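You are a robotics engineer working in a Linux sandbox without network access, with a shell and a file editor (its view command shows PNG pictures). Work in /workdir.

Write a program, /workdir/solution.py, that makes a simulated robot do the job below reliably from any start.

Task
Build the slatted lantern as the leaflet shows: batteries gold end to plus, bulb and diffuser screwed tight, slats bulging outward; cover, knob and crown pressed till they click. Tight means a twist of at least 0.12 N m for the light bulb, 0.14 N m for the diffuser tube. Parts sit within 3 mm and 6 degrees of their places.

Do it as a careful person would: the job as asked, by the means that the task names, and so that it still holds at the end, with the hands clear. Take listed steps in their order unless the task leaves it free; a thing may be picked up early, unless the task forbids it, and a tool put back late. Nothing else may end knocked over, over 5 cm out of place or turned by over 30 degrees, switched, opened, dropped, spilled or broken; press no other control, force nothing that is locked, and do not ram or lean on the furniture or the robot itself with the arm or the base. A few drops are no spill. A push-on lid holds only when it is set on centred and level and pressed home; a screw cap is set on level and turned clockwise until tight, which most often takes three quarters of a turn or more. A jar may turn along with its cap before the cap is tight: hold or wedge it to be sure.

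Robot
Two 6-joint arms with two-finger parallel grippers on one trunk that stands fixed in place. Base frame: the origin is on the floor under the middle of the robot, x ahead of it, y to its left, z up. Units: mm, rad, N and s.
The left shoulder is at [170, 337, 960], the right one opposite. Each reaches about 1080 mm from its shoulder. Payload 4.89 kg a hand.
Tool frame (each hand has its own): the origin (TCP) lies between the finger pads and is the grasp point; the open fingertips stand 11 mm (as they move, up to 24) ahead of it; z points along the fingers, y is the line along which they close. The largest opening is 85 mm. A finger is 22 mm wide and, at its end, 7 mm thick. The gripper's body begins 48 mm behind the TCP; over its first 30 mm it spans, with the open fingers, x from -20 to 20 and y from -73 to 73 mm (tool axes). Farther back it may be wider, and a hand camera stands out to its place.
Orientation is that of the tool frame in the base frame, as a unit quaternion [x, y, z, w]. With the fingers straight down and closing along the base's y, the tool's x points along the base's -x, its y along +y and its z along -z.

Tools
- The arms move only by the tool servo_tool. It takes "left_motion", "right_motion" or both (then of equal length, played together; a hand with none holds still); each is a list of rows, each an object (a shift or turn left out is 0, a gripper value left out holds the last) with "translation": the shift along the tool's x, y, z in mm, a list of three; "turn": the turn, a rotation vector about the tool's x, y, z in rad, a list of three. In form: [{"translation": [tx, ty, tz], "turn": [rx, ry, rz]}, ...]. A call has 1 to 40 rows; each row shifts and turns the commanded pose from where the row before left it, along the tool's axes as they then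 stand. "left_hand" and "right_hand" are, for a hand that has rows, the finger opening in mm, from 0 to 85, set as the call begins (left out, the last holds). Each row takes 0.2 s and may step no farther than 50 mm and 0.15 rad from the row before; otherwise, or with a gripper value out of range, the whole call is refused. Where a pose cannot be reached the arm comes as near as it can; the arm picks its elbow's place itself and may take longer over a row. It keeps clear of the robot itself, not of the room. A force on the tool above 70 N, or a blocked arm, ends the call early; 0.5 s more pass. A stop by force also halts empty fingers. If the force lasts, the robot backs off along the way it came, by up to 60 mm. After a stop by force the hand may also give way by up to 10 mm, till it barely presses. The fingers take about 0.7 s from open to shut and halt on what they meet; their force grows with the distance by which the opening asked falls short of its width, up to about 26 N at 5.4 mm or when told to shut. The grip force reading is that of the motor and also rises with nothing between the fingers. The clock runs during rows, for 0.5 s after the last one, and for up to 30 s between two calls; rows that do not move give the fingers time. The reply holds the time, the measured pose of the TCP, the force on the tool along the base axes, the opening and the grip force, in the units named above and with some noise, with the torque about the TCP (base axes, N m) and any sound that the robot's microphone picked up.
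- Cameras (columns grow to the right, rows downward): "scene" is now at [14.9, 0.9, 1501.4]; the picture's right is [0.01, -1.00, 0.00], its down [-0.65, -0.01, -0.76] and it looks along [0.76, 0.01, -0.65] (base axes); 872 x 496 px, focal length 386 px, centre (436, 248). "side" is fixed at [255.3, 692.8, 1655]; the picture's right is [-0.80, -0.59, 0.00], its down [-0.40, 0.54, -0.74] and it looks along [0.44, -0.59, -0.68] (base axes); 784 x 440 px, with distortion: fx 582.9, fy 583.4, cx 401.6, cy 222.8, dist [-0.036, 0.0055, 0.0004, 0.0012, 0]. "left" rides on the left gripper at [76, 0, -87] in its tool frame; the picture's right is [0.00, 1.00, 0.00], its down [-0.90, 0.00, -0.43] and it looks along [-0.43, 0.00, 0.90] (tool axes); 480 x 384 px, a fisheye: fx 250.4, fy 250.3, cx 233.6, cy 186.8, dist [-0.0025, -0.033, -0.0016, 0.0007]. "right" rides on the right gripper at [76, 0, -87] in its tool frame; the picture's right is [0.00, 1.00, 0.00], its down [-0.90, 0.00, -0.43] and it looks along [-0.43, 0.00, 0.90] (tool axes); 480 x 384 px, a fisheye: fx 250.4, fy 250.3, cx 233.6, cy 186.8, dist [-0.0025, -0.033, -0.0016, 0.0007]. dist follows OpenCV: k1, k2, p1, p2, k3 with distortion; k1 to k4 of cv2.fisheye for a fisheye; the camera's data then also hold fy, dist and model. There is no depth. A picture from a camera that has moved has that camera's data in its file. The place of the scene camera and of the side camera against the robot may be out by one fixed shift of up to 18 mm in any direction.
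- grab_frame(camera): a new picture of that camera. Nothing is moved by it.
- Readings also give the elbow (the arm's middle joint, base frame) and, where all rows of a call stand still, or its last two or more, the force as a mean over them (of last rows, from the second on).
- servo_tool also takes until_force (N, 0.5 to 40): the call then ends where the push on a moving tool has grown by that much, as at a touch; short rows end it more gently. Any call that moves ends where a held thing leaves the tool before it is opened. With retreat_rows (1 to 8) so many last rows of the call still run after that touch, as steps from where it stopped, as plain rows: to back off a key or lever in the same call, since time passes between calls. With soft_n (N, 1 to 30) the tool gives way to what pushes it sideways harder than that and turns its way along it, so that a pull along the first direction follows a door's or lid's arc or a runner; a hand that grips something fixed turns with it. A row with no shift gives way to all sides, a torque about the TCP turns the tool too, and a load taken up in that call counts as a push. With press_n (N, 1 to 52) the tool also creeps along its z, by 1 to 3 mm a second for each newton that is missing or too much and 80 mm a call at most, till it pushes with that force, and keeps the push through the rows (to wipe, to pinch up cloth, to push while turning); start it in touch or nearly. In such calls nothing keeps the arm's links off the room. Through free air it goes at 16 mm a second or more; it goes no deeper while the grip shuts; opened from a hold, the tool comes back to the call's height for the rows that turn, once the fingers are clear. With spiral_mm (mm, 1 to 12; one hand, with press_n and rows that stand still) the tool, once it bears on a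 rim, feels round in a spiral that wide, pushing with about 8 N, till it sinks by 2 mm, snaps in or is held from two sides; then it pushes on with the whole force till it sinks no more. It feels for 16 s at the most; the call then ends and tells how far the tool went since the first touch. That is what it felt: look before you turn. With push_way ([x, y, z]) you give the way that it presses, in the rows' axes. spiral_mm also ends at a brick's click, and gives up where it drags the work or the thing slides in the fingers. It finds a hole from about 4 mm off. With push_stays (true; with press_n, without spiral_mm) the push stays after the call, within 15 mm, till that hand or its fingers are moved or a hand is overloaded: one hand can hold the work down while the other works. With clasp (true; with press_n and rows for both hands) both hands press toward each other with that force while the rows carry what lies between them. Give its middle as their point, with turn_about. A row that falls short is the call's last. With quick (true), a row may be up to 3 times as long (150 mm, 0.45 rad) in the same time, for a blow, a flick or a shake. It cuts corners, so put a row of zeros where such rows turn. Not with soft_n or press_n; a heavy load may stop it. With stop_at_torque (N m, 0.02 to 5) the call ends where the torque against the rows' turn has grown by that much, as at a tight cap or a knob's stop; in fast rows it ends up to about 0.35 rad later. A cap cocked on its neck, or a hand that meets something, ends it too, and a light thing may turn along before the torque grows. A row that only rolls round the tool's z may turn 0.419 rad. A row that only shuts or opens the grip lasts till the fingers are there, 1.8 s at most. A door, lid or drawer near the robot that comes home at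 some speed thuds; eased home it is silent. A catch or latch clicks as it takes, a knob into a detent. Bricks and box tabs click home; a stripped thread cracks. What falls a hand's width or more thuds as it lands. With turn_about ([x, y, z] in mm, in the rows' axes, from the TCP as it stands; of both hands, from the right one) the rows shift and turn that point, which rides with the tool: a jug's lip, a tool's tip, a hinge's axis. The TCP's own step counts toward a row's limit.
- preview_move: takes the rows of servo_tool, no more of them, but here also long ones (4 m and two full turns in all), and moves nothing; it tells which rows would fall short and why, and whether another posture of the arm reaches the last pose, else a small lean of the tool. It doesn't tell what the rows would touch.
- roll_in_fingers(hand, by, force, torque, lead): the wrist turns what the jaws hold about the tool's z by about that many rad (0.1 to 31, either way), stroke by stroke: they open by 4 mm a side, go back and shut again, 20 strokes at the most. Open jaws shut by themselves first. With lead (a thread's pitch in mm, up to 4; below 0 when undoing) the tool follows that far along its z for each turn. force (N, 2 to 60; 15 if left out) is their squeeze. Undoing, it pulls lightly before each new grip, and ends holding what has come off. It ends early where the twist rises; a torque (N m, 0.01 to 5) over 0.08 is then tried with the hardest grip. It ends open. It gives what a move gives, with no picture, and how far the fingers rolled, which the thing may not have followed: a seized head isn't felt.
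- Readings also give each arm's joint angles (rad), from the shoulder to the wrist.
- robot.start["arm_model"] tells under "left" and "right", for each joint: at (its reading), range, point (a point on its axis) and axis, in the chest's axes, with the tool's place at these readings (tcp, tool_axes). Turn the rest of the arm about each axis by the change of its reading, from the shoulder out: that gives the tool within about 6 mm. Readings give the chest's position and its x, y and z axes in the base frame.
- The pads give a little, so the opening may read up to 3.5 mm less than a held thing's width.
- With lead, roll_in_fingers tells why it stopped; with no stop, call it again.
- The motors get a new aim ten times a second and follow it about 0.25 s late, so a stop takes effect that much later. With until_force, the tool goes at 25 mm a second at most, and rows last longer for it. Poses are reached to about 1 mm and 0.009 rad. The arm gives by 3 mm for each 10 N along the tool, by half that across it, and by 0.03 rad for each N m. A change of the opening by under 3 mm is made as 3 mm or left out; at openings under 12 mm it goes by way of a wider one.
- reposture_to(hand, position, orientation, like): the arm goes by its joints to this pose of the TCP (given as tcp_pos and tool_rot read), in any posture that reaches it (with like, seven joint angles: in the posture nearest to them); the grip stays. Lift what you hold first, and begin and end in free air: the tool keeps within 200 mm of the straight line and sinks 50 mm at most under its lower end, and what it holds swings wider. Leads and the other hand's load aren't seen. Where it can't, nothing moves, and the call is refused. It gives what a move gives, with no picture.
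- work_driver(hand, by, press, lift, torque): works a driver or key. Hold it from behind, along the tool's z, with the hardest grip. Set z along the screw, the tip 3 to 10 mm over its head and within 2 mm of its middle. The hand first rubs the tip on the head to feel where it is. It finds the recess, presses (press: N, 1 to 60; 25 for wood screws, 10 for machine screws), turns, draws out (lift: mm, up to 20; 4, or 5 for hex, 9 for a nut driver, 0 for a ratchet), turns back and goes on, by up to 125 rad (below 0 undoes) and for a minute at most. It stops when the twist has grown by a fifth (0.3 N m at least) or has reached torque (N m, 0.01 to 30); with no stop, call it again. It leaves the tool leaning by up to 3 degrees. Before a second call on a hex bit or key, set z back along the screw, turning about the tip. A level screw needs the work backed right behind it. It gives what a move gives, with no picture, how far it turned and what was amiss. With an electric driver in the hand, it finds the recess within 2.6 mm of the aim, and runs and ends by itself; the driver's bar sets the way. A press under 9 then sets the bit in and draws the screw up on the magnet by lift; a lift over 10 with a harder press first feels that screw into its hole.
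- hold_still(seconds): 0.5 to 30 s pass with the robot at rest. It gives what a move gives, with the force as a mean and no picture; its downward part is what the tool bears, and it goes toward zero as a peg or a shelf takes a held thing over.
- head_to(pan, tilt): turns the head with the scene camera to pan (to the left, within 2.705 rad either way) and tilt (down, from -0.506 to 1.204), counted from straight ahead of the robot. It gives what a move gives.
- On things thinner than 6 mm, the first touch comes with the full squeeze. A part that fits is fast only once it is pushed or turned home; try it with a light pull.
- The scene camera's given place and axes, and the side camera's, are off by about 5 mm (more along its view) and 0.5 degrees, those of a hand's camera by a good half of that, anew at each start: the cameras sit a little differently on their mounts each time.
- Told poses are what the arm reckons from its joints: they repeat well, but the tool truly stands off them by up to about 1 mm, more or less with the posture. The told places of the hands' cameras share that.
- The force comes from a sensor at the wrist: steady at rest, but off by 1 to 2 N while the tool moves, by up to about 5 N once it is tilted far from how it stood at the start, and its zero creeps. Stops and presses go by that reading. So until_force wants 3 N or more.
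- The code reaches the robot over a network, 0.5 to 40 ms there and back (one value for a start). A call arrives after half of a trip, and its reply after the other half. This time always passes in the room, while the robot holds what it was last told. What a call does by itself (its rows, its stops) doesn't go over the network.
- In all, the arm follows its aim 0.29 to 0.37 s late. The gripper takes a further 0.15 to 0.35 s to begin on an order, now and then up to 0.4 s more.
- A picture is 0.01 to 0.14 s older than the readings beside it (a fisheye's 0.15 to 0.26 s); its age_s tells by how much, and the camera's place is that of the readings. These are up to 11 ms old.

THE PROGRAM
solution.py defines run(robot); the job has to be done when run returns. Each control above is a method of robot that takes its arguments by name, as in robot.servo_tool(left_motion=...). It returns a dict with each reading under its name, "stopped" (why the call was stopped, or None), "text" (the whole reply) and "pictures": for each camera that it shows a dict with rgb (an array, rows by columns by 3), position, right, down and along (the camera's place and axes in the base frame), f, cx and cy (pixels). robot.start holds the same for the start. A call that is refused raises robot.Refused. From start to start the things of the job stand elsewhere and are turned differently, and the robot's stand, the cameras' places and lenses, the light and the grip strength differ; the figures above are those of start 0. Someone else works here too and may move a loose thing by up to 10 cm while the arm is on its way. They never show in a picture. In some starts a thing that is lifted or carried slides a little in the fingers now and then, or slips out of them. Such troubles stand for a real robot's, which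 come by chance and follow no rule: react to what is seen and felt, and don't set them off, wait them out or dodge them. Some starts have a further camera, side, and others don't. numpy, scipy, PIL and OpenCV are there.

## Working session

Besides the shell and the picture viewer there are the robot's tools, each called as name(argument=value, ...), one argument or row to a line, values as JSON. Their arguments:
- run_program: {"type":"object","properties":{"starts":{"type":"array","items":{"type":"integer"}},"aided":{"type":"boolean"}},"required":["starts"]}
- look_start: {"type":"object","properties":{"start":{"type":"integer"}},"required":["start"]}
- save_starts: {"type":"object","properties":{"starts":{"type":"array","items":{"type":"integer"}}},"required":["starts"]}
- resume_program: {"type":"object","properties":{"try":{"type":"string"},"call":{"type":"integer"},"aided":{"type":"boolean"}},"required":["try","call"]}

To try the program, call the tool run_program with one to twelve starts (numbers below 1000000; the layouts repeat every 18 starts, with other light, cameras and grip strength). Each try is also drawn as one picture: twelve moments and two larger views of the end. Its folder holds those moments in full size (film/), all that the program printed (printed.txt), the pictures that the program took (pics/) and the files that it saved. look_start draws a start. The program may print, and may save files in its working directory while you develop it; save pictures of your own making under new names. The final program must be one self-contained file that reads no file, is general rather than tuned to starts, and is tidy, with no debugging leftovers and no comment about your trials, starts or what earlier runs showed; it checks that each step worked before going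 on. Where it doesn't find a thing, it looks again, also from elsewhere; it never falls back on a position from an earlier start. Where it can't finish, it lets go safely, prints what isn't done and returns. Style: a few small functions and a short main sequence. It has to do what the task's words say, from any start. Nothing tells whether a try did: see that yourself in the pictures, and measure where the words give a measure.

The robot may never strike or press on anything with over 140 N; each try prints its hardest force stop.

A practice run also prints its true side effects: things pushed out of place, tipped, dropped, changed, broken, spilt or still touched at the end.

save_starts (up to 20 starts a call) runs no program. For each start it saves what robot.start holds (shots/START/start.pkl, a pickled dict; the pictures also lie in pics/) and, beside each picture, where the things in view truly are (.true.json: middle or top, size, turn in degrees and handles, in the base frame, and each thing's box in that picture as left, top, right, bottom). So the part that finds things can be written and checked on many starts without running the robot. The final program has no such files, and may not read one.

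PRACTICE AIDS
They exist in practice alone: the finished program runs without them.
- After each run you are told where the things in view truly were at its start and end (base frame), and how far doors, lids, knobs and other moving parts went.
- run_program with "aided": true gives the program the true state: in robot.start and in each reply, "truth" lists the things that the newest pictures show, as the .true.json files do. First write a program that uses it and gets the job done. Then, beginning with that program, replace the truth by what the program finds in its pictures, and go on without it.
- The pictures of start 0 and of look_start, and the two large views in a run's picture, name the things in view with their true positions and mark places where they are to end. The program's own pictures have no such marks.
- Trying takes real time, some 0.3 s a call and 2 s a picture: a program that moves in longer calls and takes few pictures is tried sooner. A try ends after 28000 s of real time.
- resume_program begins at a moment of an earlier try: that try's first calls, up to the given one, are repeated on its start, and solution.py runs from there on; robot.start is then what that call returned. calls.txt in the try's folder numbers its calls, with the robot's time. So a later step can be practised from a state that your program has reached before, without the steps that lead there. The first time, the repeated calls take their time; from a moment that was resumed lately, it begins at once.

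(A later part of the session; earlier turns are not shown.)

```bash
cd /workdir && cat src/b_see.py
```

```text
# ---------------------------------------------------------------- the parts
# A shape is a list of convex bodies, each given by its corners.

def circle(radius, *heights, middle=(0, 0)):
    return np.array([radius * heading(a) + vec(middle, z) for z in heights for a in np.arange(48) * PI / 24])


def block(length, width, *heights, middle=(0, 0)):
    return np.array([vec(middle, z) + (i * length / 2, j * width / 2, 0) for z in heights for i in (-1, 1) for j in (-1, 1)])


def ball(radius, height):
    return np.vstack([circle(radius * np.cos(a), height + radius * np.sin(a)) for a in np.linspace(-1.5, 1.5, 25)])


def blade():
    """A slat: its straight edge is at +x, its bulge at -x."""
    widths = {0: 20, **{z: 31 - .0035 * (z - 66) ** 2 for z in np.linspace(33, 143, 21)}}
    return np.array([(x, y, z) for z, width in widths.items() for x in (5.2, 5.2 - width) for y in (-2.5, 2.5)])


def hand_bodies(opening):
    """The gripper's body, the fingers and their links."""
    bodies, back = [block(42, 90, 50, 68)], opening ** 2 / 600
    for side in (-1, 1):
        bodies.append(block(23, 9, 20, back - 25, middle=(0, side * (opening / 2 + 4))))
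        bodies.append(np.vstack([block(26, 24, 11 + back, middle=(0, side * (opening / 2 + 14))),
                                 block(36, 54, 55, 65, middle=(0, side * 45))]))
    return bodies


def cloud(bodies):
    """Points a few mm apart all over convex bodies."""
    points = []
    for corners in np.vstack([body[ConvexHull(body).simplices] for body in bodies]):
        count = int(norm(corners - np.roll(corners, 1, 0)).max() / 3) + 1
        i, j = np.triu_indices(count + 1)
        points.append(np.column_stack([i, j - i, count - j]) @ corners / count)
    points = np.vstack(points)
    return points[np.unique(np.round(points / 3) @ [1, 1e3, 1e6], return_index=True)[1]]


@lru_cache(None)
def hand_cloud(opening):
    return cloud(hand_bodies(opening) + [circle(45, 78, 190), block(70, 44, 68, 110, middle=(-68, 0))])


@lru_cache(None)
def part_cloud(name):
    return cloud([np.vstack([body, body * [1, 1, 0]]) for body in PARTS[name].shape])


# plan: the outline that is searched for; skin: points that show the tint; hold: the TCP's height in the grip;
# hover: the room left under the part, should it slide down in the fingers;
# rim, seat: the height over the base's underside at which the part meets its mount, and at which it is home.
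Part = namedtuple('Part', 'shape plan skin tint top hold width hover rim seat')
PARTS = dict(
    battery=Part([circle(6.8, -24, 24)[:, [2, 0, 1]] + 7 * UP], block(48, 14, 7), block(12, 4, 12), (-.27, .17),
                 14, 26, 13.9, 24, 33, 21.5),
    knob=Part([circle(11, 17)], circle(11.5, 17), circle(6, 17), (.115, .44), 17, 26, 24.9, 24, 32, 20.5),
    cover=Part([block(64.3, 45.6, 20), block(64.3, 45.6, 0, 20)], block(65, 46, 20), circle(15, 20), (0, -.02),
               20, 27, 45.6, 24, 32, 20),
    ring=Part([circle(23.75, 12), circle(14.9, 12)], circle(23.75, 12), circle(19, 12), (0, -.02),
              12, 23.5, 46.8, 24, 66, 48),
    bulb=Part([ball(17.4, 50.7)], circle(18, 51), circle(8, 58), (0, 0), 68, 48, 34.4, 30, 62.5, 46),
    tube=Part([circle(28.1, 129), circle(25.1, 129), circle(28.1, 0, 129)], circle(27, 129), circle(26.5, 129),
              (.025, .04), 129, 110, 56.2, 40, 60, 34.5),
    crown=Part([circle(68.6, 13), circle(14.8, 22, 36)], circle(68.6, 13), circle(50, 13), (.135, .165),
               36, 42, 29.6, 24, 162, 157),
    slat=Part([block(10.4, 5, 143), blade()], None, np.array([(-4, 0, z) for z in range(100, 136, 5)]), (.125, .14),
              143, 129, 4.8, 40, 36, 20))

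# The long parts when they lie on their sides. pitches: their turns about x; grips: the heights at which they may be taken.
Lying = namedtuple('Lying', 'shape pitches grips')
LYING = dict(
    bulb=Lying([ball(17.4, 50.7), np.vstack([ball(12, 29), circle(6, 17)]), circle(6, 0, 18)], [1.43], [53]),
    tube=Lying([circle(28.1, 0, 129)], [PI / 2], [65, 85, 105, 20]),
    slat=Lying([blade()], [PI / 2, -PI / 2], [66, 80, 95, 40, 25]))

# The base's frame lies under the lantern's axis, with x away from the battery end.
SLOT_ANGLES = np.arange(10) * PI / 5
SLOTS = [placed(block(20.7, 5.6, 36, middle=(56.9, 0)), at(TCP, a)) for a in SLOT_ANGLES]
PLATE = np.vstack([circle(22, 20, middle=(x, y)) for x in (-118, 62) for y in (-60, 60)])
SOCKET = circle(7.1, 66)
HOLDER, SHAFT, BAYS = (-109, 28), (-109, -50.3), [(-100.1, 28), (-117.8, 28)]
BASE_CLOUD = cloud([np.vstack([PLATE, PLATE * [1, 1, 0]]), circle(75, 20, 36), circle(24, 36, 48), circle(13, 48, 66),
                    block(40, 57, 20, 32, middle=HOLDER), circle(2.5, 20, 32, middle=SHAFT)])


# ---------------------------------------------------------------- the pictures

class View:
    """A picture of a hand camera, with the error of its mount taken out."""

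    def __init__(self, picture, mount, opening):
        self.picture, self.rgb = picture, picture['rgb'].astype(np.float32)
        self.told = Rot.from_matrix(np.transpose([picture[k] for k in ('right', 'down', 'along')]))
        self.remount(mount)
        rows, columns = np.indices(self.rgb.shape[:2])
        self.clear = (np.hypot(columns - picture['cx'], rows - picture['cy']) < .95 * picture['f']).astype(np.uint8)
        self.clear[:3] = self.clear[-3:] = self.clear[:, :3] = self.clear[:, -3:] = 0
        for body in hand_bodies(opening):
            self.hide((self.told * CAMERA_AXES.inv()).apply(body - CAMERA) + picture['position'])
        self.usual = np.median(self.rgb[self.clear > 0], 0)

    def remount(self, mount):
        self.mount, self.eye = mount, self.picture['position'] + self.told.apply(mount[:3])
        self.axes = (self.told * Rot.from_rotvec(mount[3:])).as_matrix()

    def project(self, points):
        x, y, z = np.moveaxis((points - self.eye) @ self.axes, -1, 0)
        lens, r = self.picture, np.hypot(x, y) + 1e-9
        angle = np.minimum(np.arctan2(r, z), 1.3)
        scale = angle * np.polyval([*lens['dist'][::-1], 1], angle ** 2) / r
        return np.stack([lens['cx'] + lens['f'] * x * scale, lens['cy'] + lens['fy'] * y * scale], -1)

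    def hide(self, body):
        """Marks what a convex body covers as not to be used."""
        points, _ = self.outline(body, at(TCP))
        corners = np.round(self.project(points)).astype(np.int32)
        cv2.fillPoly(self.clear, [corners], 0)
        cv2.polylines(self.clear, [corners], True, 0, 5)

    def sample(self, image, pixels):
        u, v = np.moveaxis(pixels.reshape(len(pixels), -1, 2).astype(np.float32), -1, 0)
        return cv2.remap(image, u, v, cv2.INTER_LINEAR).reshape(pixels.shape[:-1] + image.shape[2:])

    def outline(self, body, place):
        """Points of a convex body that lie on its outline, a few pixels apart, and the outline's way there."""
        seen = (placed(body, place) - self.eye) @ self.axes
        flat = seen[:, :2] / np.maximum(seen[:, 2:], 5)
        ring = cv2.convexHull(flat.astype(np.float32), returnPoints=False).ravel()
        ring = np.append(ring, ring[0])
        run = vec(0, np.cumsum(norm(np.diff(flat[ring], axis=0)) + 1e-9))
        count = int(np.clip(run[-1] * self.picture['f'] / 2.5, 12, 120))
        steps = (np.arange(count) + .5) / count * run[-1]
        k = np.searchsorted(run, steps) - 1
        way = body[ring[k + 1]] - body[ring[k]]
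        return body[ring[k]] + way * ((steps - run[k]) / np.diff(run)[k])[:, None], way / norm(way)[:, None]

    def edges(self, shape, place, width):
        """For the shape's outline points in clear view: the points, the nearest edges, their normals and strengths."""
        points, ways = map(np.vstack, zip(*[self.outline(body, place) for body in shape]))
        pixels = self.project(placed(points, place))
        along = self.project(placed(points + .3 * ways, place)) - pixels
        along /= norm(along)[:, None] + 1e-9
        normals = along[:, ::-1] * [1, -1]
        steps = np.arange(-width - 1, width + 1.01, .25)
        line = pixels[:, None] + steps[:, None] * normals[:, None]
        colours = sum(self.sample(self.rgb, line + k * along[:, None]) for k in (-.8, 0, .8)) / 3
        slope, steps = norm(colours[:, 4:] - colours[:, :-4]) / 3 ** .5, steps[2:-2]
        peak = (slope[:, 2:-2] >= slope[:, :-4]) & (slope[:, 2:-2] >= slope[:, 4:])
        best = (peak * slope[:, 2:-2] * np.exp(-(steps[2:-2] / width) ** 2)).argmax(1) + 2
        a, b, c = (slope[np.arange(len(best)), best + k] for k in (-2, 0, 2))
        offset = steps[best] + np.clip(.25 * (a - c) / (a - 2 * b + c - 1e-6), -.5, .5)
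        strength = b * (b >= np.maximum(a, c))
        clear = self.sample(self.clear, pixels) > 0
        return points[clear], (pixels + offset[:, None] * normals)[clear], normals[clear], strength[clear]


def misses(view, place, edges):
    points, pixels, normals, strength = edges
    return ((view.project(placed(points, place)) - pixels) * normals).sum(1) * np.minimum(strength / 12, 1)


def agreement(views, shape, place):
    """The share of the shape's outline that the views bear out."""
    hits = []
    for view in views:
        points, pixels, normals, strength = view.edges(shape, place, 2)
        hits += list((norm(view.project(placed(points, place)) - pixels) < 1) & (strength > 4))
    return sum(hits) / (len(hits) + 8)


def fit(views, shape, place, free=(0, 1, 3), widths=(5, 3, 1.5, 1.5), mount=None, seen=None):
    """Moves the shape until its outline lies on the views' edges.

    A mount that is given is fitted too, in place. Seen tells where each view by itself shows the shape.
    """
    start, free = vec(place, np.zeros(6) if mount is None else mount), list(free)
    scales = vec(10, 10, 3, .2, .03, .03, 3, 3, 5, .006, .006, .006)
    free += [] if mount is None else range(6, 12)
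    state = start.copy()

    def residuals(values):
        state[free] = start[free] + values * scales[free]
        for view in views if mount is not None else ():
            view.remount(state[6:])
        return vec(*[misses(view, state[:6], e) for view, e in zip(views, edges)], .3 * values)

    values = np.zeros(len(free))
    for width in widths:
        edges = [view.edges(shape, *((seen[i], 2) if seen else (state[:6], width))) for i, view in enumerate(views)]
        seen = None
        values = least_squares(residuals, values, loss='cauchy', f_scale=width / 4, ftol=1e-4).x
        residuals(values)
    if mount is not None:
        mount[:] = state[6:]
    return state[:6]


def best_fit(views, shape, starts, free=(0, 1, 3), widths=(5, 3, 1.5, 1.5)):
    """Fits the shape from several places; gives the best agreement and its place."""
    places = [fit(views, shape, start, free, widths) for start in starts]
    return max(((agreement(views, shape, place), place) for place in places), key=lambda found: found[0])


def around(place, step):
    """The place and eight others round it."""
    return [place + at((i * step, j * step, 0)) for i in (0, -1, 1) for j in (0, -1, 1)]


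def grid(box, z, step):
    x, y = np.meshgrid(np.arange(box[0], box[1], step), np.arange(box[2], box[3], step), indexing='ij')
    return np.stack([x, y, np.full(x.shape, z)], -1)


def edge_field(view, points):
    """How strong the edges are on a level grid and which way they run, as a complex number with the angle doubled."""
    pixels = view.project(points)
    image = cv2.GaussianBlur(view.sample(view.rgb, pixels), (0, 0), .7)
    slope = np.gradient(image, axis=0) + 1j * np.gradient(image, axis=1)
    field = (slope ** 2).mean(2)
    clear = view.sample(view.clear, pixels) > 0
    return field / (abs(field) + 9) * clear, clear


def peaks(score, count, radius):
    score, found = score.copy(), []
    for _ in range(count):
        i, j = np.unravel_index(score.argmax(), score.shape)
        found.append((i, j))
        score[max(i - radius, 0):i + radius + 1, max(j - radius, 0):j + radius + 1] = -9
    return found


def search(views, outlines, box, z, yaws=(0,), count=4, step=1.5):
    """The places in the box at which level outlines, all of one height, match the views best."""
    points = grid(box, z + outlines[0][0, 2], step)
    fields, clears = zip(*[edge_field(view, points) for view in views])
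    field = sum(fields) / (sum(clears) + .5)
    field = cv2.GaussianBlur(np.dstack([field.real, field.imag]).astype(np.float32), (0, 0), .8)
    half = int(max(norm(o[:, :2]).max() for o in outlines) / step) + 2
    field = cv2.copyMakeBorder(field, half, half, half, half, cv2.BORDER_CONSTANT)
    scores = []
    for yaw in yaws:
        pattern = np.zeros((2 * half + 1, 2 * half + 1), complex)
        for outline in outlines:
            ring = cv2.convexHull(placed(outline, at(TCP, yaw))[:, :2].astype(np.float32))[:, 0] @ [1, 1j] / step
            for a, b in zip(ring, np.roll(ring, 1)):
                line = np.linspace(a, b, int(abs(b - a)) + 1, endpoint=False) + half * (1 + 1j) + .5 + .5j
                pattern[line.real.astype(int), line.imag.astype(int)] = -((b - a) / abs(b - a)) ** 2
        pattern = (np.dstack([pattern.real, pattern.imag]) / np.count_nonzero(pattern)).astype(np.float32)
        scores.append(cv2.matchTemplate(field, pattern, cv2.TM_CCORR))
    best, which = np.max(scores, 0), np.argmax(scores, 0)
    return [(best[ij], at(vec(points[ij][:2], z), yaws[which[ij]])) for ij in peaks(best, count, int(15 / step))]


def tints(view, points):
    """How red, how yellow and how light the view is at the points, against its usual colour."""
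    colour = view.sample(view.rgb, view.project(points)) + 8
    r, g, b = np.moveaxis(colour / (view.usual + 8), -1, 0)
    return np.stack([(r - g) / (r + g), (g - b) / (g + b), (r + g + b) / 3], -1)


def search_slats(views, box, z, count):
    """The places in the box at which all views show wood all over an upright slat's face."""
    points, scores = grid(box, z, 2), []
    face = np.array([(x, 0, h) for h in (25, 50, 75, 100) for x in (2, -8, -18)] + [(0, 0, h) for h in range(110, 143, 6)])
    beside = np.array([(10, 0, 120), (10, 0, 60), (-16, 0, 138), (-31, 0, 62), (0, 0, 152)])
    for yaw in (0, PI):
        spots = points[:, :, None] + placed(np.vstack([face, beside]), at(TCP, yaw))
        wood = [np.clip(tints(v, spots)[..., 0] * 15, 0, 1) for v in views]
        clear = [v.sample(v.clear, v.project(spots)) > 0 for v in views]
        wood = np.min(np.where(clear, wood, 1), 0) * (sum(clear) >= min(2, len(views)))
        scores.append(wood[..., :len(face)].mean(-1) - .5 * wood[..., len(face):].mean(-1))
    best, which = np.max(scores, 0), np.argmax(scores, 0)
    return [(best[ij], at(points[ij], which[ij] * PI)) for ij in peaks(best, count, 12)]
```

```bash
cd /workdir && sed -n 1,400p src/c_job.py
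```

```text
# ---------------------------------------------------------------- finding things

Loose = namedtuple('Loose', 'name shade place')
Held = namedtuple('Held', 'name shade origin spot')


class Job:
    """What is known of the table: the base, the parts on it (name and spot in its frame) and the loose parts."""

    def __init__(self, robot):
        self.robot, self.right, self.left = robot, Arm(robot, 'right'), Arm(robot, 'left')
        self.base = self.home = self.lost = self.goal = None
        self.fitted, self.loose, self.origins = [], [], {}

    def other(self, arm):
        return self.left if arm is self.right else self.right

    def missing(self, name):
        return dict(battery=2, slat=10).get(name, 1) - sum(n == name for n, _ in self.fitted)

    def obstacles(self):
        things = [(thing.name, thing.place) for thing in self.loose] + [(n, joined(self.base, s)) for n, s in self.fitted]
        return cKDTree(np.vstack([placed(BASE_CLOUD, self.base)] + [placed(part_cloud(n), p) for n, p in things]))


def overview(arm, eyes):
    """Pictures of the table from on high."""
    arm.rise(1050)
    views = []
    for x, y in eyes:
        arm.move(at((x, y, 1170), 0, (0, -.25)), tip=CAMERA, opening=None if arm.held else 85, rest=3)
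        views.append(arm.look())
    return views


def base_in(views, z):
    """Searches pictures for the base; gives its place, or None."""
    for outlines, yaws in ((SLOTS, np.arange(9) * PI / 45), ([PLATE], np.arange(180) * PI / 90)):
        turns = [at(TCP, a) for a in SLOT_ANGLES] if outlines is SLOTS else [at(TCP), at((-56, 0, 0), PI)]
        starts = [joined(place, turn) for _, place in search(views, outlines, (520, 1060, -260, 260), z, yaws, 2)
                  for turn in turns]
        place = best_fit(views, SLOTS + [PLATE], starts, widths=(4, 2))[1]
        if agreement(views, SLOTS, place) + agreement(views, [PLATE], place) > 1:
            return at(place[:3], nearest(place[3], 0))


def find_base(job, arm):
    for x in (570, 680, 500):
        views = overview(arm, [(x, arm.side * 130), (x + 40, arm.side * 20)])
        if job.base is not None and measure_base(job, arm, views[1]):
            return
        place = base_in(views, TABLE if job.base is None else job.base[2])
        if place is not None:
            job.base = place
            return
    raise Trouble('the base is not to be seen')


def calibrate(job, arm):
    """Measures the base from several sides, and with it how the camera truly sits on the hand."""
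    find_base(job, arm)
    views = []
    for back, z, yaw, tilt in ((40, 250, 0, (0, 0)), (10, 200, -1.4, (0, 0)), (60, 195, 0, (0, -.5)),
                               (10, 200, 1.4, (0, 0)), (10, 270, 1.4, (.3, 0))):
        arm.move(at(job.base[:3] + (-back, 0, z), yaw, tilt), rest=4)
        views.append(arm.look())
    mount, seen = arm.mount.copy(), [best_fit([view], SLOTS, around(job.base, 6))[1] for view in views]
    place = fit(views, SLOTS + [SOCKET], job.base, (0, 1, 2, 3), (12, 3, 2, 1.5, 1.5), mount, seen)
    if min(agreement([view], SLOTS, place) for view in views) < .6:
        raise Trouble('the pictures of the base do not agree')
    arm.mount, job.base = mount, place


def measure_base(job, arm, view):
    """Brings the base's place up to date from one picture; tells whether the picture shows it."""
    things = [(name, joined(job.base, spot)) for name, spot in job.fitted]
    for name, place in things + ([(arm.held.name, joined(arm.place, arm.held.spot))] if arm.held else []):
        view.hide(placed(np.vstack(PARTS[name].shape + [circle(6, 0)]), place))
    starts = [job.base + at(TCP, turn) for turn in (0, -.06, -.12, .06)]
    share, place = best_fit([view], SLOTS + [SOCKET, PLATE], starts, widths=(6, 3, 1.5, 1.5))
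    if share > .55:
        job.base = place
    return share > .55


def over_base(job, point, margin):
    x, y, _ = placed(point, inverse(job.base))
    return abs(x + 28) < 112 + margin and abs(y) < 82 + margin


def tint_of(views, points):
    return np.median([tints(view, points) for view in views], (0, 1))


def shade_at(views, name, place):
    """'pale' or 'dark' for a slat at the place, '' for another part, None if the tint there is not the part's."""
    tint = tint_of(views, placed(PARTS[name].skin, place))[:2]
    if norm(tint - PARTS[name].tint) < .13:
        return ('pale' if tint[1] > .14 else 'dark') if name == 'slat' else ''


def candidates(job, views, name, box):
    """Places at which the views show a part standing upright, the likeliest first."""
    part, z, found = PARTS[name], job.base[2] + TRAY, []
    if name == 'slat':
        hits = search_slats(views, box, z, 16)
    else:
        hits = search(views, [part.plan], box, z, np.arange(30) * PI / 30 if len(part.plan) == 4 else [0], 14)
    for score, place in hits:
        if over_base(job, place[:3], 10) or shade_at(views, name, place) is None:
            continue
        if name == 'slat':
            turned = joined(place, at((-10, 0, 0), PI))
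            share, place = best_fit(views, part.shape, [place, turned], (0, 1, 3, 4), (4, 3, 2, 1.5))
        else:
            share, place = best_fit(views, part.shape, [place], (0, 1, 3), (3, 2, 1.5))
        if score * share > .2:
            found.append((score * share, place))
    places = [place for _, place in sorted(found, key=lambda hit: -hit[0])]
    return [place for i, place in enumerate(places) if all(norm((place - other)[:2]) > 12 for other in places[:i])]


def survey(job, arm, shift=0):
    """Finds the loose parts on this arm's side of the table."""
    x, y = placed((-28, 0, 0), job.home)[:2]
    views = overview(arm, [(x - 190 + shift, y + arm.side * aside) for aside in (70, 240, 400)])
    names = [name for name in PARTS if (name == 'slat') == (arm is job.left)]
    box = (x - 260, x + 220, *((job.base[1] + 95, y + 520) if arm is job.left else (y - 520, y + 200)))
    job.loose = [thing for thing in job.loose if thing.name not in names]
    for name in filter(job.missing, names):
        for place in candidates(job, views, name, box)[:job.missing(name)]:
            job.loose.append(Loose(name, shade_at(views, name, place), place))


def fetch(job, arm, name, shade=''):
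    """Takes the nearest such part off the list of loose ones; looks for it if need be."""
    for shift in (None, 0, 90, -70):
        if shift is not None:
            survey(job, arm, shift)
        things = [thing for thing in job.loose if thing[:2] == (name, shade)]
        if things:
            chosen = min(things, key=lambda thing: norm((thing.place - job.base)[:2]))
            job.loose = [thing for thing in job.loose if thing is not chosen]
            return chosen
    job.lost = (name, shade) if name in job.origins else None
    raise Trouble(f'the {name} is not to be seen')


def measure_part(job, views, name, place):
    """The place of a loose part that is about at the place given."""
    shape, free, starts = PARTS[name].shape, (0, 1, 3) if name in ('battery', 'cover') else (0, 1), [place]
    if len(views) == 1:
        starts = around(place, 3.5)
    if name == 'slat':
        free, starts = (0, 1, 3, 4), starts + [place + at(TCP, 0, (lean, 0)) for lean in (-.03, .03, -.06, .06)]
    elif len(views) > 1:
        free += (2,)
    place = best_fit(views, shape, starts, free, (4, 3, 1.5, 1.5))[1]
    for level in job.base[2] + vec(0, TRAY):
        if 2 in free and abs(place[2] - level) < 2:
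            place = fit(views, shape, above(place, level), free[:-1], (2, 1.5))
    if agreement(views[-1:], shape, place) < .45:
        raise Trouble(f'the {name} is not where it was seen')
    return place


def gold_forward(view, place):
    """A battery's place, with its x axis toward the gold end."""
    back, front = (tint_of([view], placed(block(6, 4, 12, middle=(x, 0)), place))[0] for x in (-18, 18))
    return joined(place, at(TCP, PI * (back > front)))


# ---------------------------------------------------------------- handling things

ROUND = vec(0, .3, -.3, .6, -.6, .9, -.9, 1.2, -1.2, 1.55)
HOLE_PROBES = np.array([TCP] + [k * heading(a + k / 2) for k in (1, 2) for a in np.arange(6) * PI / 3])
SLOT_PROBES = np.array([(x, y, 0) for y in (0, 2, -2) for x in (0, 2, -2, 4, -4, 6, -6)])


def room(obstacles, points, enough=20):
    """How far the points stay from the obstacles, up to a distance that is enough."""
    return min(obstacles.query(points, distance_upper_bound=enough)[0].min(), enough)


def grasp(arm, name, place, turn):
    """The place of the hand that grips a part, turned against it, and leant as far as the reach asks."""
    hand = arm.wound(joined(place, at(PARTS[name].hold * UP, turn)))
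    return arm.leaning(hand, way=nearest(hand[3], arm.azimuth(hand), PI), margin=16)


def roomiest(job, arm, name, place, turns, opening):
    """Of the turns against a part, the one that leaves the hand most room, else the first."""
    obstacles = job.obstacles()

    def worth(turn):
        hand = arm.wound(joined(place, at(PARTS[name].hold * UP, turn)))
        return room(obstacles, placed(hand_cloud(opening), hand), 14) * (abs(hand[3] - arm.azimuth(hand)) < 2.95)
    return max(turns, key=worth)


def close_on(arm, thing, hold, width):
    """Grips a part; the hold is the place in its frame at which the hand is meant to be."""
    off = joined(inverse(arm.place), joined(thing.place, hold))
    if off[2] < -3 - 15 * (norm(hold[4:]) > 1):
        raise Trouble(f'the fingers met something on the way to the {thing.name}')
    arm.grip(0)
    if abs(arm.opening - width) > 2.5:
        raise Trouble(f'the fingers did not close on the {thing.name}')
    arm.held = Held(*thing, joined(at((off[0], 0, off[2]), 0, (0, off[5])), inverse(hold)))


def pick(job, arm, thing, turns):
    """Measures a loose part from two sides, grips it with the hand turned by one of the turns, and lifts it off."""
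    (name, shade, place), part = thing, PARTS[thing.name]
    opening, lift = part.width + (16 if name == 'slat' else 12), part.top + 38 - part.hold
    arm.rise()
    over = above(grasp(arm, name, place, nearest(turns[0], -place[3], PI)), max(CEILING, place[2] + part.top + 70))
    arm.move(over + at((0, 45 * np.sign(arm.root[1] - over[1]), 0)), opening=opening, rest=3)
    view = arm.look()
    place = measure_part(job, [view], name, place)
    if name == 'battery':
        place = gold_forward(view, place)
    elif name not in ('cover', 'slat'):
        place[3] = arm.azimuth(place) if arm.spare(place + at(part.hold * UP)) < 25 else 0
    turn = roomiest(job, arm, name, place, turns, opening)
    arm.move(above(grasp(arm, name, place, turn), arm.aim[2]))
    arm.settle(grasp(arm, name, place, turn) + at(attitude(place).apply(lift * UP)))
    place = measure_part(job, [view, arm.look()], name, place)
    up = attitude(place).apply(UP)
    arm.settle(grasp(arm, name, place, turn) + at((lift - 8) * up))
    arm.shift((8 - lift) * up, step=5, rest=1, until_force=8)
    close_on(arm, Loose(name, shade, place), at(part.hold * UP, turn), part.width)
    arm.shift(part.hover * up, step=8)


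def take(job, arm, name, turns, shade=''):
    """Gets such a part into the hand, unless it is there already."""
    if not arm.held:
        pick(job, arm, fetch(job, arm, name, shade), turns)
        job.origins[name] = arm.held.origin


def hand_for(arm, goal):
    """The place to take the held part's underside to, as a tip, so that the part stands as the goal says."""
    return arm.wound(joined(goal, inverse(at(TCP, arm.held.spot[3], arm.held.spot[4:]))))


def route(job, obstacles, start, end):
    """Points from start to end that keep away from what is taller than both, and from the table's edge."""
    (x0, y0), (x1, y1) = np.minimum(start, end)[:2] - 140, np.maximum(start, end)[:2] + 140
    nodes = cKDTree(grid((x0, x1, y0, y1), 0, 6)[..., :2].reshape(-1, 2))
    tall = obstacles.data[obstacles.data[:, 2] > max(start[2], end[2]) - 20, :2]
    free = cKDTree(np.vstack([tall, (0, 0)])).query(nodes.data, distance_upper_bound=80)[0]
    cost = 1 + (40 / np.maximum(free, 12)) ** 6 + ((nodes.data[:, 0] - job.middle) / 100) ** 2
    first, node = nodes.query([end[:2], start[:2]])[1]
    before = dijkstra(nodes.sparse_distance_matrix(nodes, 14).tocsr().multiply(cost), True, first, True)[1]
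    points = []
    while node != first:
        node = before[node]
        points.append(nodes.data[node])
    return points[1:-1:2] + [end[:2]]


def carry(job, arm, goal):
    """Takes the held part to over the goal, round tall things and no higher than the rest asks for."""
    name, _, _, spot = arm.held
    obstacles, middle = job.obstacles(), part_cloud(name).mean(0) * [1, 1, 0]
    tip = placed(middle, spot)
    start, end = joined(arm.aim, at(tip)), hand_for(arm, joined(goal, at(middle)))
    path = [at(vec(xy, 0), start[3], end[4:]) for xy in [start[:2]] + route(job, obstacles, start, end)]
    path += list(np.linspace(path[-1], above(end, 0), int(abs(end[3] - start[3]) / .13) + 2)[1:])
    points = placed(part_cloud(name), spot)
    points = np.vstack([hand_cloud(round(arm.opening)), points, points - (PARTS[name].hover - 12) * UP])
    z, places = start[2] if name != 'slat' else max(start[2], end[2]), [start]
    for place in path:
        while room(obstacles, placed(points[::3] - tip, above(place, z)), 8) < 8:
            z += 4
        places += [above(places[-1], z)] * int(z > places[-1][2]) + [above(place, z)]
    arm.move(*places[1:], above(end, max(z, end[2])), tip=tip, step=28, rest=3)


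def bring(job, arm, spot):
    """Brings the held part to over its spot on the base, by what the camera shows; gives the place for the rim."""
    part, tip = PARTS[arm.held.name], arm.held.spot[:3]
    job.goal, over = spot, above(spot, part.rim + part.hover)
    for _ in range(3):
        carry(job, arm, joined(job.base, over))
        if measure_base(job, arm, arm.look()):
            arm.move(above(hand_for(arm, joined(job.base, spot)), placed(tip, arm.aim)[2]), tip=tip)
            arm.settle(hand_for(arm, joined(job.base, over)), tip)
            if measure_base(job, arm, arm.look()):
                return hand_for(arm, joined(job.base, above(spot, part.rim)))
        find_base(job, arm)
    raise Trouble('the base is not to be made out from close by')


def dip(arm, place, depth, force, height=None):
    """Lowers the held part gently from a height over a place until it touches; gives the point that it gets to."""
    tip, height = arm.held.spot[:3], height or PARTS[arm.held.name].hover
    arm.settle(place + at(height * UP), tip)
    arm.shift(-(height + depth) * UP, step=.5 if height < 5 else .8, until_force=force)
    return placed(tip, arm.place)


def feel_in(arm, place, depth, force, probes):
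    """Feels for the rim at a place, then for the way in; tells whether the held part went in by about a depth."""
    rim = dip(arm, place + at(attitude(place).apply((0, 6, 0))), 8, 3.5)[2]
    if not arm.stopped:
        raise Trouble(f'the {arm.held.name} does not meet its mount')
    arm.shift(3 * UP)
    for probe in probes:
        point = placed(probe, place)
        for _ in range(3):
            point = dip(arm, at(vec(point[:2], rim), place[3], place[4:]), 6, force, 2.5)
            if not arm.stopped:
                arm.shift((rim - depth - 3 - point[2]) * UP, step=1.2, until_force=4)
            sunk = rim - placed(arm.held.spot[:3], arm.place)[2]
            if sunk > .62 * depth:
                return True
            arm.shift((sunk + 2.5) * UP, step=4)
            if sunk < -1.8:
                return False
            if sunk < .9:
                break
    return False


def insert(job, arm, spot, depth, force, probes):
    """Brings the held part to its spot and lowers it into its mount."""
    for _ in range(4):
        if feel_in(arm, bring(job, arm, spot), depth, force, probes):
            return
        arm.shift(10 * UP, step=8)
    raise Trouble(f'the {arm.held.name} does not go onto its mount')


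def let_go(arm, gap=7):
    part, arm.held = PARTS[arm.held.name], None
    arm.grip(max(arm.opening + gap, 15))
    arm.shift((part.top - part.hold + 40) * UP, step=15)


def press(arm, point, force):
    """Presses on a point with shut fingers; gives how far over it they end."""
    arm.grip(0)
    arm.settle(at(point + 14 * UP, arm.aim[3]), FINGERTIPS)
    arm.shift(-(16 + force * .4) * UP, step=1.5, until_force=force)
    height = (placed(FINGERTIPS, arm.place) - point)[2]
    arm.shift((14 - height) * UP, step=8)
    return height


def click_home(job, arm, place, gap=7):
    """Lets the held part go and presses it until it clicks; takes it up again if it does not."""
    held, part, clicks = arm.held, PARTS[arm.held.name], arm.clicks
    let_go(arm, gap)
    for force in (16, 26, 36):
        press(arm, placed(part.top * UP, place), force)
        if arm.clicks > clicks:
            return
    pick(job, arm, Loose(held.name, '', place + at((part.rim - part.seat) / 2 * UP)), [-held.spot[3]])
    arm.held = arm.held._replace(origin=held.origin)
    raise Trouble(f'the {held.name} did not click')


def tighten(arm, opening):
    """Twists what stands between the fingers, bearing down so that the base does not turn along; gives the twist."""
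    arm.move(at(arm.aim[:3], arm.azimuth(arm.aim) + .5))
    arm.grip(0)
    slack = arm.twist
    arm.servo([at(TCP)] * 5 + [at(TCP, -.03)] * 35, press_n=12, stop_at_torque=.2)
    twist = abs(arm.twist - slack)
    arm.grip(opening)
    return twist


def screw(job, arm, name, lead, aside):
    """Takes a new grip on the held part and turns it until it is tight, then feels its top to make sure that it is home."""
    part, arm.held = PARTS[name], None
    arm.grip(part.width + 20)
    arm.settle(at(placed((part.seat + 6 + part.hold) * UP, job.base), arm.aim[3]))
    for _ in range(4):
        arm.read(job.robot.roll_in_fingers(hand=arm.name, by=16, force=20, torque=.08, lead=lead))
        arm.aim = arm.place
        if arm.stopped and tighten(arm, part.width + 14) > .17:
            arm.shift(50 * UP, step=15)
            if press(arm, placed((part.seat + part.top) * UP, job.base) + aside * heading(arm.aim[3] + PI / 2), 4) < 2.5:
                return
            break
    raise Trouble(f'the {name} does not screw home')


# ---------------------------------------------------------------- the steps

def side_on(job, name, xy):
    """The hand's yaw, in the base's frame, for the work at the battery end."""
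    yaws = sorted((PI / 2, -PI / 2), key=lambda yaw: -np.sin(job.base[3] + yaw))
    return roomiest(job, job.right, name, joined(job.base, at(vec(xy, PARTS[name].rim + 12))), yaws, 40)
```

```bash
cd /workdir && sed -n 401,770p src/c_job.py
```

```text
def fit_battery(job, bay):
    arm, spot = job.right, at(vec(bay, PARTS['battery'].seat), -PI / 2)
    take(job, arm, 'battery', [side_on(job, 'battery', bay) - spot[3]])
    dip(arm, bring(job, arm, spot), 12, 4)
    click_home(job, arm, joined(job.base, spot), 5)
    job.fitted.append(('battery', spot))


def fit_cap(job, name, xy):
    arm = job.right
    take(job, arm, name, ROUND if name == 'knob' else (0, PI))
    spot = at(vec(xy, PARTS[name].seat), side_on(job, name, xy) + arm.held.spot[3])
    insert(job, arm, spot, 10.5, 7, .9 * HOLE_PROBES)
    click_home(job, arm, joined(job.base, spot))
    job.fitted.append((name, spot))


def take_for_axis(job, name, yaw=None):
    """Picks up a round part; gives its spot on the lantern's axis for a yaw of the hand."""
    arm = job.right
    take(job, arm, name, ROUND)
    return at(PARTS[name].seat * UP, (arm.aim[3] if yaw is None else yaw) + arm.held.spot[3] - job.base[3])


def fit_ring(job):
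    spot = take_for_axis(job, 'ring')
    insert(job, job.right, spot, 18, 5, 1.2 * HOLE_PROBES)
    let_go(job.right)
    job.fitted.append(('ring', spot))


def fit_bulb(job):
    arm = job.right
    spot = take_for_axis(job, 'bulb', arm.azimuth(job.base) + 2.6)
    insert(job, arm, spot, 7.5, 7, .9 * HOLE_PROBES)
    arm.servo([at(TCP, -.2)] * 25, press_n=6)
    screw(job, arm, 'bulb', 2.8, 0)
    job.fitted.append(('bulb', spot))


def fit_tube(job):
    arm, spot = job.right, take_for_axis(job, 'tube')
    insert(job, arm, spot, 17.5, 5, 1.3 * HOLE_PROBES)
    screw(job, arm, 'tube', 3, 26.5)
    job.fitted.append(('tube', spot))


def slat_spot(angle):
    return at(51.9 * heading(angle) + PARTS['slat'].seat * UP, angle + PI)


def fit_slat(job, shade, angle):
    arm, spot = job.left, slat_spot(angle)
    take(job, arm, 'slat', [0], shade)
    insert(job, arm, spot, 16, 4, SLOT_PROBES)
    let_go(arm, 11)
    job.fitted.append(('slat', spot))


def tube_top(job, arm):
    """The place of the fitted tube, by its upper end."""
    part, views = PARTS['tube'], []
    place = joined(job.base, at(part.seat * UP))
    arm.rise(1000)
    for aside in (-50, 0):
        arm.move(at(place[:3] + (0, aside, part.top + 70)), opening=85, rest=3)
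        views.append(arm.look())
    share, place = best_fit(views, part.shape[:2], around(place, 3), (0, 1, 2), (3, 2, 1.5))
    if share < .5 or not measure_base(job, arm, views[1]):
        raise Trouble('the tube is not where it was')
    return place


def fit_crown(job):
    arm, part = job.right, PARTS['crown']
    axis, base = tube_top(job, arm), job.base
    spot = take_for_axis(job, 'crown')
    place = bring(job, arm, spot)
    if norm((job.base - base)[:2]) < 4:
        place[:2] = axis[:2]
    dip(arm, place, 8, 4)
    click_home(job, arm, at(vec(place[:2], base[2] + part.seat)), 12)
    job.fitted.append(('crown', spot))


def within_reach(job, base, spots):
    """Whether the arms reach all these places of the TCP in the base's frame, with the fingers straight down."""
    places = [(arm, arm.wound(joined(base, spot))) for arm, spot in spots]
    return all(arm.spare(place) > 12 and (arm is job.right or abs(place[3] - arm.azimuth(place)) < 2.98) for arm, place in places)


def draw_near(job, spots):
    """Draws the base toward the robot by its neck, as far as it takes to reach the spots."""
    arm = job.right
    if within_reach(job, job.base, spots):
        return
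    goal = at(job.base[:3], nearest(0, job.base[3], PI / 5))
    while not within_reach(job, goal, spots) and placed((-28, 0, 0), goal)[0] > job.front - 50:
        goal[0] -= 4
    neck = 76 * UP
    arm.rise()
    arm.move(arm.leaning(at(job.base[:3] + neck, arm.azimuth(job.base))) + at(120 * UP), opening=46, rest=3)
    if not measure_base(job, arm, arm.look()):
        raise Trouble('the base is not where it was seen')
    arm.settle(arm.leaning(at(job.base[:3] + neck, arm.azimuth(job.base)), margin=16) + at(28 * UP))
    arm.shift(-28 * UP, step=5, rest=1, until_force=8)
    arm.grip(0)
    if abs(arm.opening - 26) > 2.5:
        raise Trouble('the fingers did not close on the socket')
    arm.move(joined(goal, joined(inverse(job.base), arm.aim)), step=8, rest=2)
    arm.grip(46)
    job.base = goal
    arm.move(arm.aim + at(100 * UP), rest=3)
    if not measure_base(job, arm, arm.look()):
        find_base(job, arm)


# ---------------------------------------------------------------- after trouble

ACROSS = as_place(TCP, Rot.from_matrix([[0, 1, 0], [0, 0, 1], [1, 0, 0]]))
MEETING = vec(640, 0, 1070)


def put_back(job, arm):
    """Sets what the hand holds down where it came from, and takes the hand clear. Notes a part that may have fallen."""
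    held, arm.aim = arm.held, arm.place
    try:
        if held and arm.opening > 3 and 'left the tool' not in arm.stopped:
            arm.shift(24 * UP, step=10)
            carry(job, arm, held.origin + at(36 * UP))
            arm.settle(hand_for(arm, held.origin + at(36 * UP)), held.spot[:3])
            arm.shift(-48 * UP, step=1.2, until_force=4)
            held = held if held.name in LYING else None
    finally:
        arm.held, job.lost = None, held[:2] if held else job.lost
    arm.grip(min(arm.opening + 8, 85))
    arm.rise()


def fallen_shape(name):
    return LYING[name].shape if name in LYING else PARTS[name].shape


def fit_fallen(views, name, starts):
    """Fits a part in any attitude; a round one is kept from rolling about its axis."""
    share, place = best_fit(views, fallen_shape(name), starts, range(6))
    if name in ('cover', 'slat'):
        return share, place
    pivot, axis, R = 7 * UP, heading(0) if name == 'battery' else UP, attitude(starts[0])
    R = Rot.align_vectors(attitude(place).apply(axis), R.apply(axis))[0] * R
    return share, as_place(placed(pivot, place) - R.apply(pivot), R)


def likeness(views, name, place):
    """The share of a fallen part's skin that has its tint."""
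    skin = np.array([(-4, 0, z) for z in range(5, 136, 5)]) if name == 'slat' else PARTS[name].skin
    return np.mean([norm(tints(view, placed(skin, place))[:, :2] - PARTS[name].tint) < .13 for view in views])


def fallen_starts(job, views, name, box):
    """Where single views show the outline of a fallen part: for each, places along the line of sight."""
    points, found = np.vstack(fallen_shape(name)), []
    yaws = [0] if name in ('knob', 'ring', 'crown') else np.arange(72) * PI / 36
    for pitch in LYING[name].pitches if name in LYING else [0]:
        rest = joined(at(TCP, 0, (pitch, 0)), at(-points.mean(0)))
        for view in views:
            for score, hit in search([view], [placed(points, rest) * [1, 1, 0]], box, job.base[2] + 22, yaws, 150, 2):
                ray = (view.eye - hit[:3]) / (view.eye[2] - hit[2])
                starts = [joined(hit + at(rise * ray), rest) for rise in (0, -10, 10, -20, 20)]
                found.append((score * likeness([view], name, starts[0]), starts))
    return [starts for _, starts in sorted(found, key=lambda hit: -hit[0])[:20]]


def find_fallen(job, views, name, shade, box):
    """How well the views show a fallen part, and its place."""
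    known = [thing.place for thing in job.loose if thing.name == name]
    known += [joined(job.base, spot) for other, spot in job.fitted if other == name]
    found = [(0, None)]
    for starts in fallen_starts(job, views, name, box):
        share, place = fit_fallen(views, name, starts)
        middle = placed(np.vstack(fallen_shape(name)).mean(0), place)
        buried = over_base(job, middle, -8) and middle[2] < job.base[2] + 21
        if shade_at(views, name, place) == shade and not buried and all(norm((place - p)[:3]) > 9 for p in known):
            found.append((share * likeness(views, name, place), place))
    return max(found, key=lambda hit: hit[0])


@lru_cache(None)
def across(name, z, spin):
    """The hold across a long part at a height, with the camera toward its foot, and the width there."""
    hold = joined(at(z * UP, spin), ACROSS)
    x, y, _ = placed(cloud(LYING[name].shape), inverse(hold)).T
    low, high = y[abs(x) < 10].min(), y[abs(x) < 10].max()
    return joined(hold, at((0, (low + high) / 2, 10))), high - low


def holds(name):
    """The holds by which a fallen part can be taken, each with the width there."""
    part = PARTS[name]
    if name in LYING:
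        return [across(name, z, spin) for z in LYING[name].grips for spin in ((0, PI) if name == 'slat' else (0, .3, -.3))]
    if len(part.plan) > 4:
        return [(at(part.hold * UP, turn), part.width) for turn in np.arange(12) * PI / 6]
    return [(joined(at(TCP, turn + quarter), at((x, 0, part.hold))), width)
            for quarter, width, shifts in ((0, part.width, (0, 10, -10, 20, -20)), (PI / 2, np.ptp(part.plan[:, 0]), (0, 6, -6)))
            for x in shifts for turn in (0, PI)]


def grab(job, arm, views, thing):
    """Grips a part that lies anyhow, by the first of its roomiest holds that works."""
    (name, shade, place), obstacles = thing, job.obstacles()

    def hand(hold):
        return arm.leaning(arm.wound(joined(place, hold)), margin=14)

    def worth(choice):
        goal, points = hand(choice[0]), hand_cloud(round(choice[1]) + 10)
        wound = abs(goal[3] - arm.azimuth(goal))
        return room(obstacles, placed(points + 6 * UP, goal), 8) - 8 * norm(goal[4:]) ** 2 - .1 * wound - 9 * (wound > 2.9)

    upright = [choice for choice in holds(name) if attitude(joined(place, choice[0])).apply(UP)[2] > .7]
    for hold, width in sorted(upright, key=worth, reverse=True)[:6]:
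        back = attitude(hand(hold)).apply(UP)
        arm.rise(1000)
        arm.move(above(hand(hold) + at(50 * back), 1000), opening=width + 10, rest=3)
        views = views[-3:] + [arm.look()]
        arm.settle(hand(hold) + at(50 * back))
        views.append(arm.look())
        share, place = fit_fallen(views, name, around(place, 2.5))
        if agreement(views[-2:], fallen_shape(name), place) < .5:
            raise Trouble(f'the {name} is not where it was seen')
        arm.settle(hand(hold) + at(40 * back))
        arm.shift(-40 * back, step=1.5, until_force=4)
        arm.shift(2 * bool(arm.stopped) * back, rest=1)
        try:
            return close_on(arm, Loose(name, shade, place), hold, width)
        except Trouble as trouble:
            print(trouble)
            arm.grip(width + 10)
            arm.shift(40 * back, step=8)
    raise Trouble(f'the fallen {name} cannot be gripped')


def hand_over(giver, taker, choices):
    """Passes the held part on in the air, by the choice of hold that twists the wrists least."""
    name, shade, _, spot = giver.held

    def giving(hold):
        backs = attitude(spot).inv().apply(UP), attitude(hold).apply(UP)
        R = Rot.align_vectors([(0, giver.side, 1), (0, taker.side, 1)], backs)[0]
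        return giver.wound(joined(as_place(MEETING - R.apply(hold[:3]), R), inverse(spot)))

    hold, width = min(choices, key=lambda choice: abs(giving(choice[0])[3]))
    giver.settle(giving(hold))
    place = joined(giver.place, spot)
    hand = taker.wound(joined(place, hold))
    back = attitude(hand).apply(UP)
    taker.move(hand + at(150 * back), opening=min(width + 24, 85))
    taker.settle(hand + at(60 * back))
    taker.shift(-60 * back, step=4, rest=1, until_force=8)
    close_on(taker, Loose(name, shade, place), hold, width)
    giver.held, taker.held = None, taker.held._replace(origin=joined(at((700, taker.side * 330, TABLE + 30)), taker.held.spot))
    giver.grip(min(giver.opening + 20, 85))
    giver.shift(attitude(giver.aim).apply(170 * UP), step=15)


def set_upright(job, arm):
    """Changes the hold across a long part for the usual one, with the help of the other hand."""
    name, helper, hold = arm.held.name, job.other(arm), inverse(arm.held.spot)
    spin = joined(hold, inverse(ACROSS))[3]
    spin = nearest(0, spin, PI) if name == 'slat' else spin
    arm.move(above(arm.aim, MEETING[2]), step=10)
    hand_over(arm, helper, [across(name, hold[2] + (45 if hold[2] < 45 else -45), spin + k * PI / 2) for k in (-1, 1)])
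    turns = [0] if name == 'slat' else [spin, spin + PI]
    hand_over(helper, arm, [(at(PARTS[name].hold * UP, turn), PARTS[name].width) for turn in turns])
    helper.park()
    arm.move(at(MEETING, arm.aim[3]))


def retrieve(job, arm):
    """Looks for the lost part. A long one ends upright in the hand, a flat one where it came from."""
    (name, shade), (x, y) = job.lost, placed((-28, 0, 0), job.base)[:2]
    eyes = (-200, 260), (-200, 60), (-80, 0), (-80, 200)
    views = overview(arm, [(x + ahead, y + arm.side * aside) for ahead, aside in eyes])
    share, place = find_fallen(job, views, name, shade, (x - 240, x + 260, *sorted(y + arm.side * vec(-200, 500))))
    seats = [job.origins[name]] + ([] if job.goal is None else [joined(job.base, job.goal)])
    standing, seat = best_fit(views, PARTS[name].shape, seats, (0, 1, 2, 4), (3, 2, 1.5))
    job.goal = None
    if standing > max(share - .15, .5) and shade_at(views, name, seat) == shade:
        job.loose.append(Loose(name, shade, seat))
    elif share > .58:
        grab(job, arm, views, Loose(name, shade, place))
        if name in LYING:
            set_upright(job, arm)
        arm.held = arm.held._replace(origin=job.origins[name])
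        if name not in LYING:
            put_back(job, arm)
            job.loose.append(Loose(name, shade, job.origins[name]))
    else:
        survey(job, arm)
    job.lost = None


def recover(job, arm):
    """Frees the hands and looks at the table anew."""
    for hand in arm, job.other(arm):
        put_back(job, hand)
    job.other(arm).park()
    if job.home is not None:
        find_base(job, arm)
        retrieve(job, arm) if job.lost else survey(job, arm)


def attempt(job, arm, step, *details):
    """Does a step; after trouble it recovers and tries again."""
    job.goal = None
    for failures in range(6):
        try:
            if failures:
                recover(job, arm)
            return step(job, *details)
        except (Trouble, job.robot.Refused) as trouble:
            print(f'{step.__name__}: {trouble}')
    raise Trouble(f'{step.__name__} did not work')


# ---------------------------------------------------------------- the job

def build(job):
    right, left = job.right, job.left
    right.park()
    attempt(job, left, calibrate, left)
    job.home = job.base
    survey(job, left)
    left.park()
    attempt(job, right, calibrate, right)
    survey(job, right)
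    xs = [thing.place[0] for thing in job.loose]
    job.front, job.middle = min(xs), np.mean(xs)
    attempt(job, right, draw_near, [(right, at(vec(xy, 85))) for xy in BAYS + [SHAFT]])
    for bay in BAYS:
        attempt(job, right, fit_battery, bay)
    attempt(job, right, fit_cap, 'knob', SHAFT)
    attempt(job, right, fit_cap, 'cover', HOLDER)
    attempt(job, right, draw_near, [(right, at(228 * UP))] + [(left, slat_spot(a) + at(169 * UP)) for a in SLOT_ANGLES])
    for step in (fit_ring, fit_bulb, fit_tube):
        attempt(job, right, step)
    right.park()
    for shade, angles in (('pale', SLOT_ANGLES[0::2]), ('dark', SLOT_ANGLES[1::2])):
        for angle in sorted(angles, key=lambda a: right.spare(joined(job.base, slat_spot(a)))):
            attempt(job, left, fit_slat, shade, angle)
    left.park()
    attempt(job, right, fit_crown)
    right.park()


def run(robot):
    job = Job(robot)
    try:
        build(job)
    except Trouble as trouble:
        print(f'Not done: {trouble}. Missing:', [name for name in PARTS if job.missing(name)])
        for arm in job.right, job.left:
            with suppress(Trouble, robot.Refused):
                put_back(job, arm)
                arm.park()
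```

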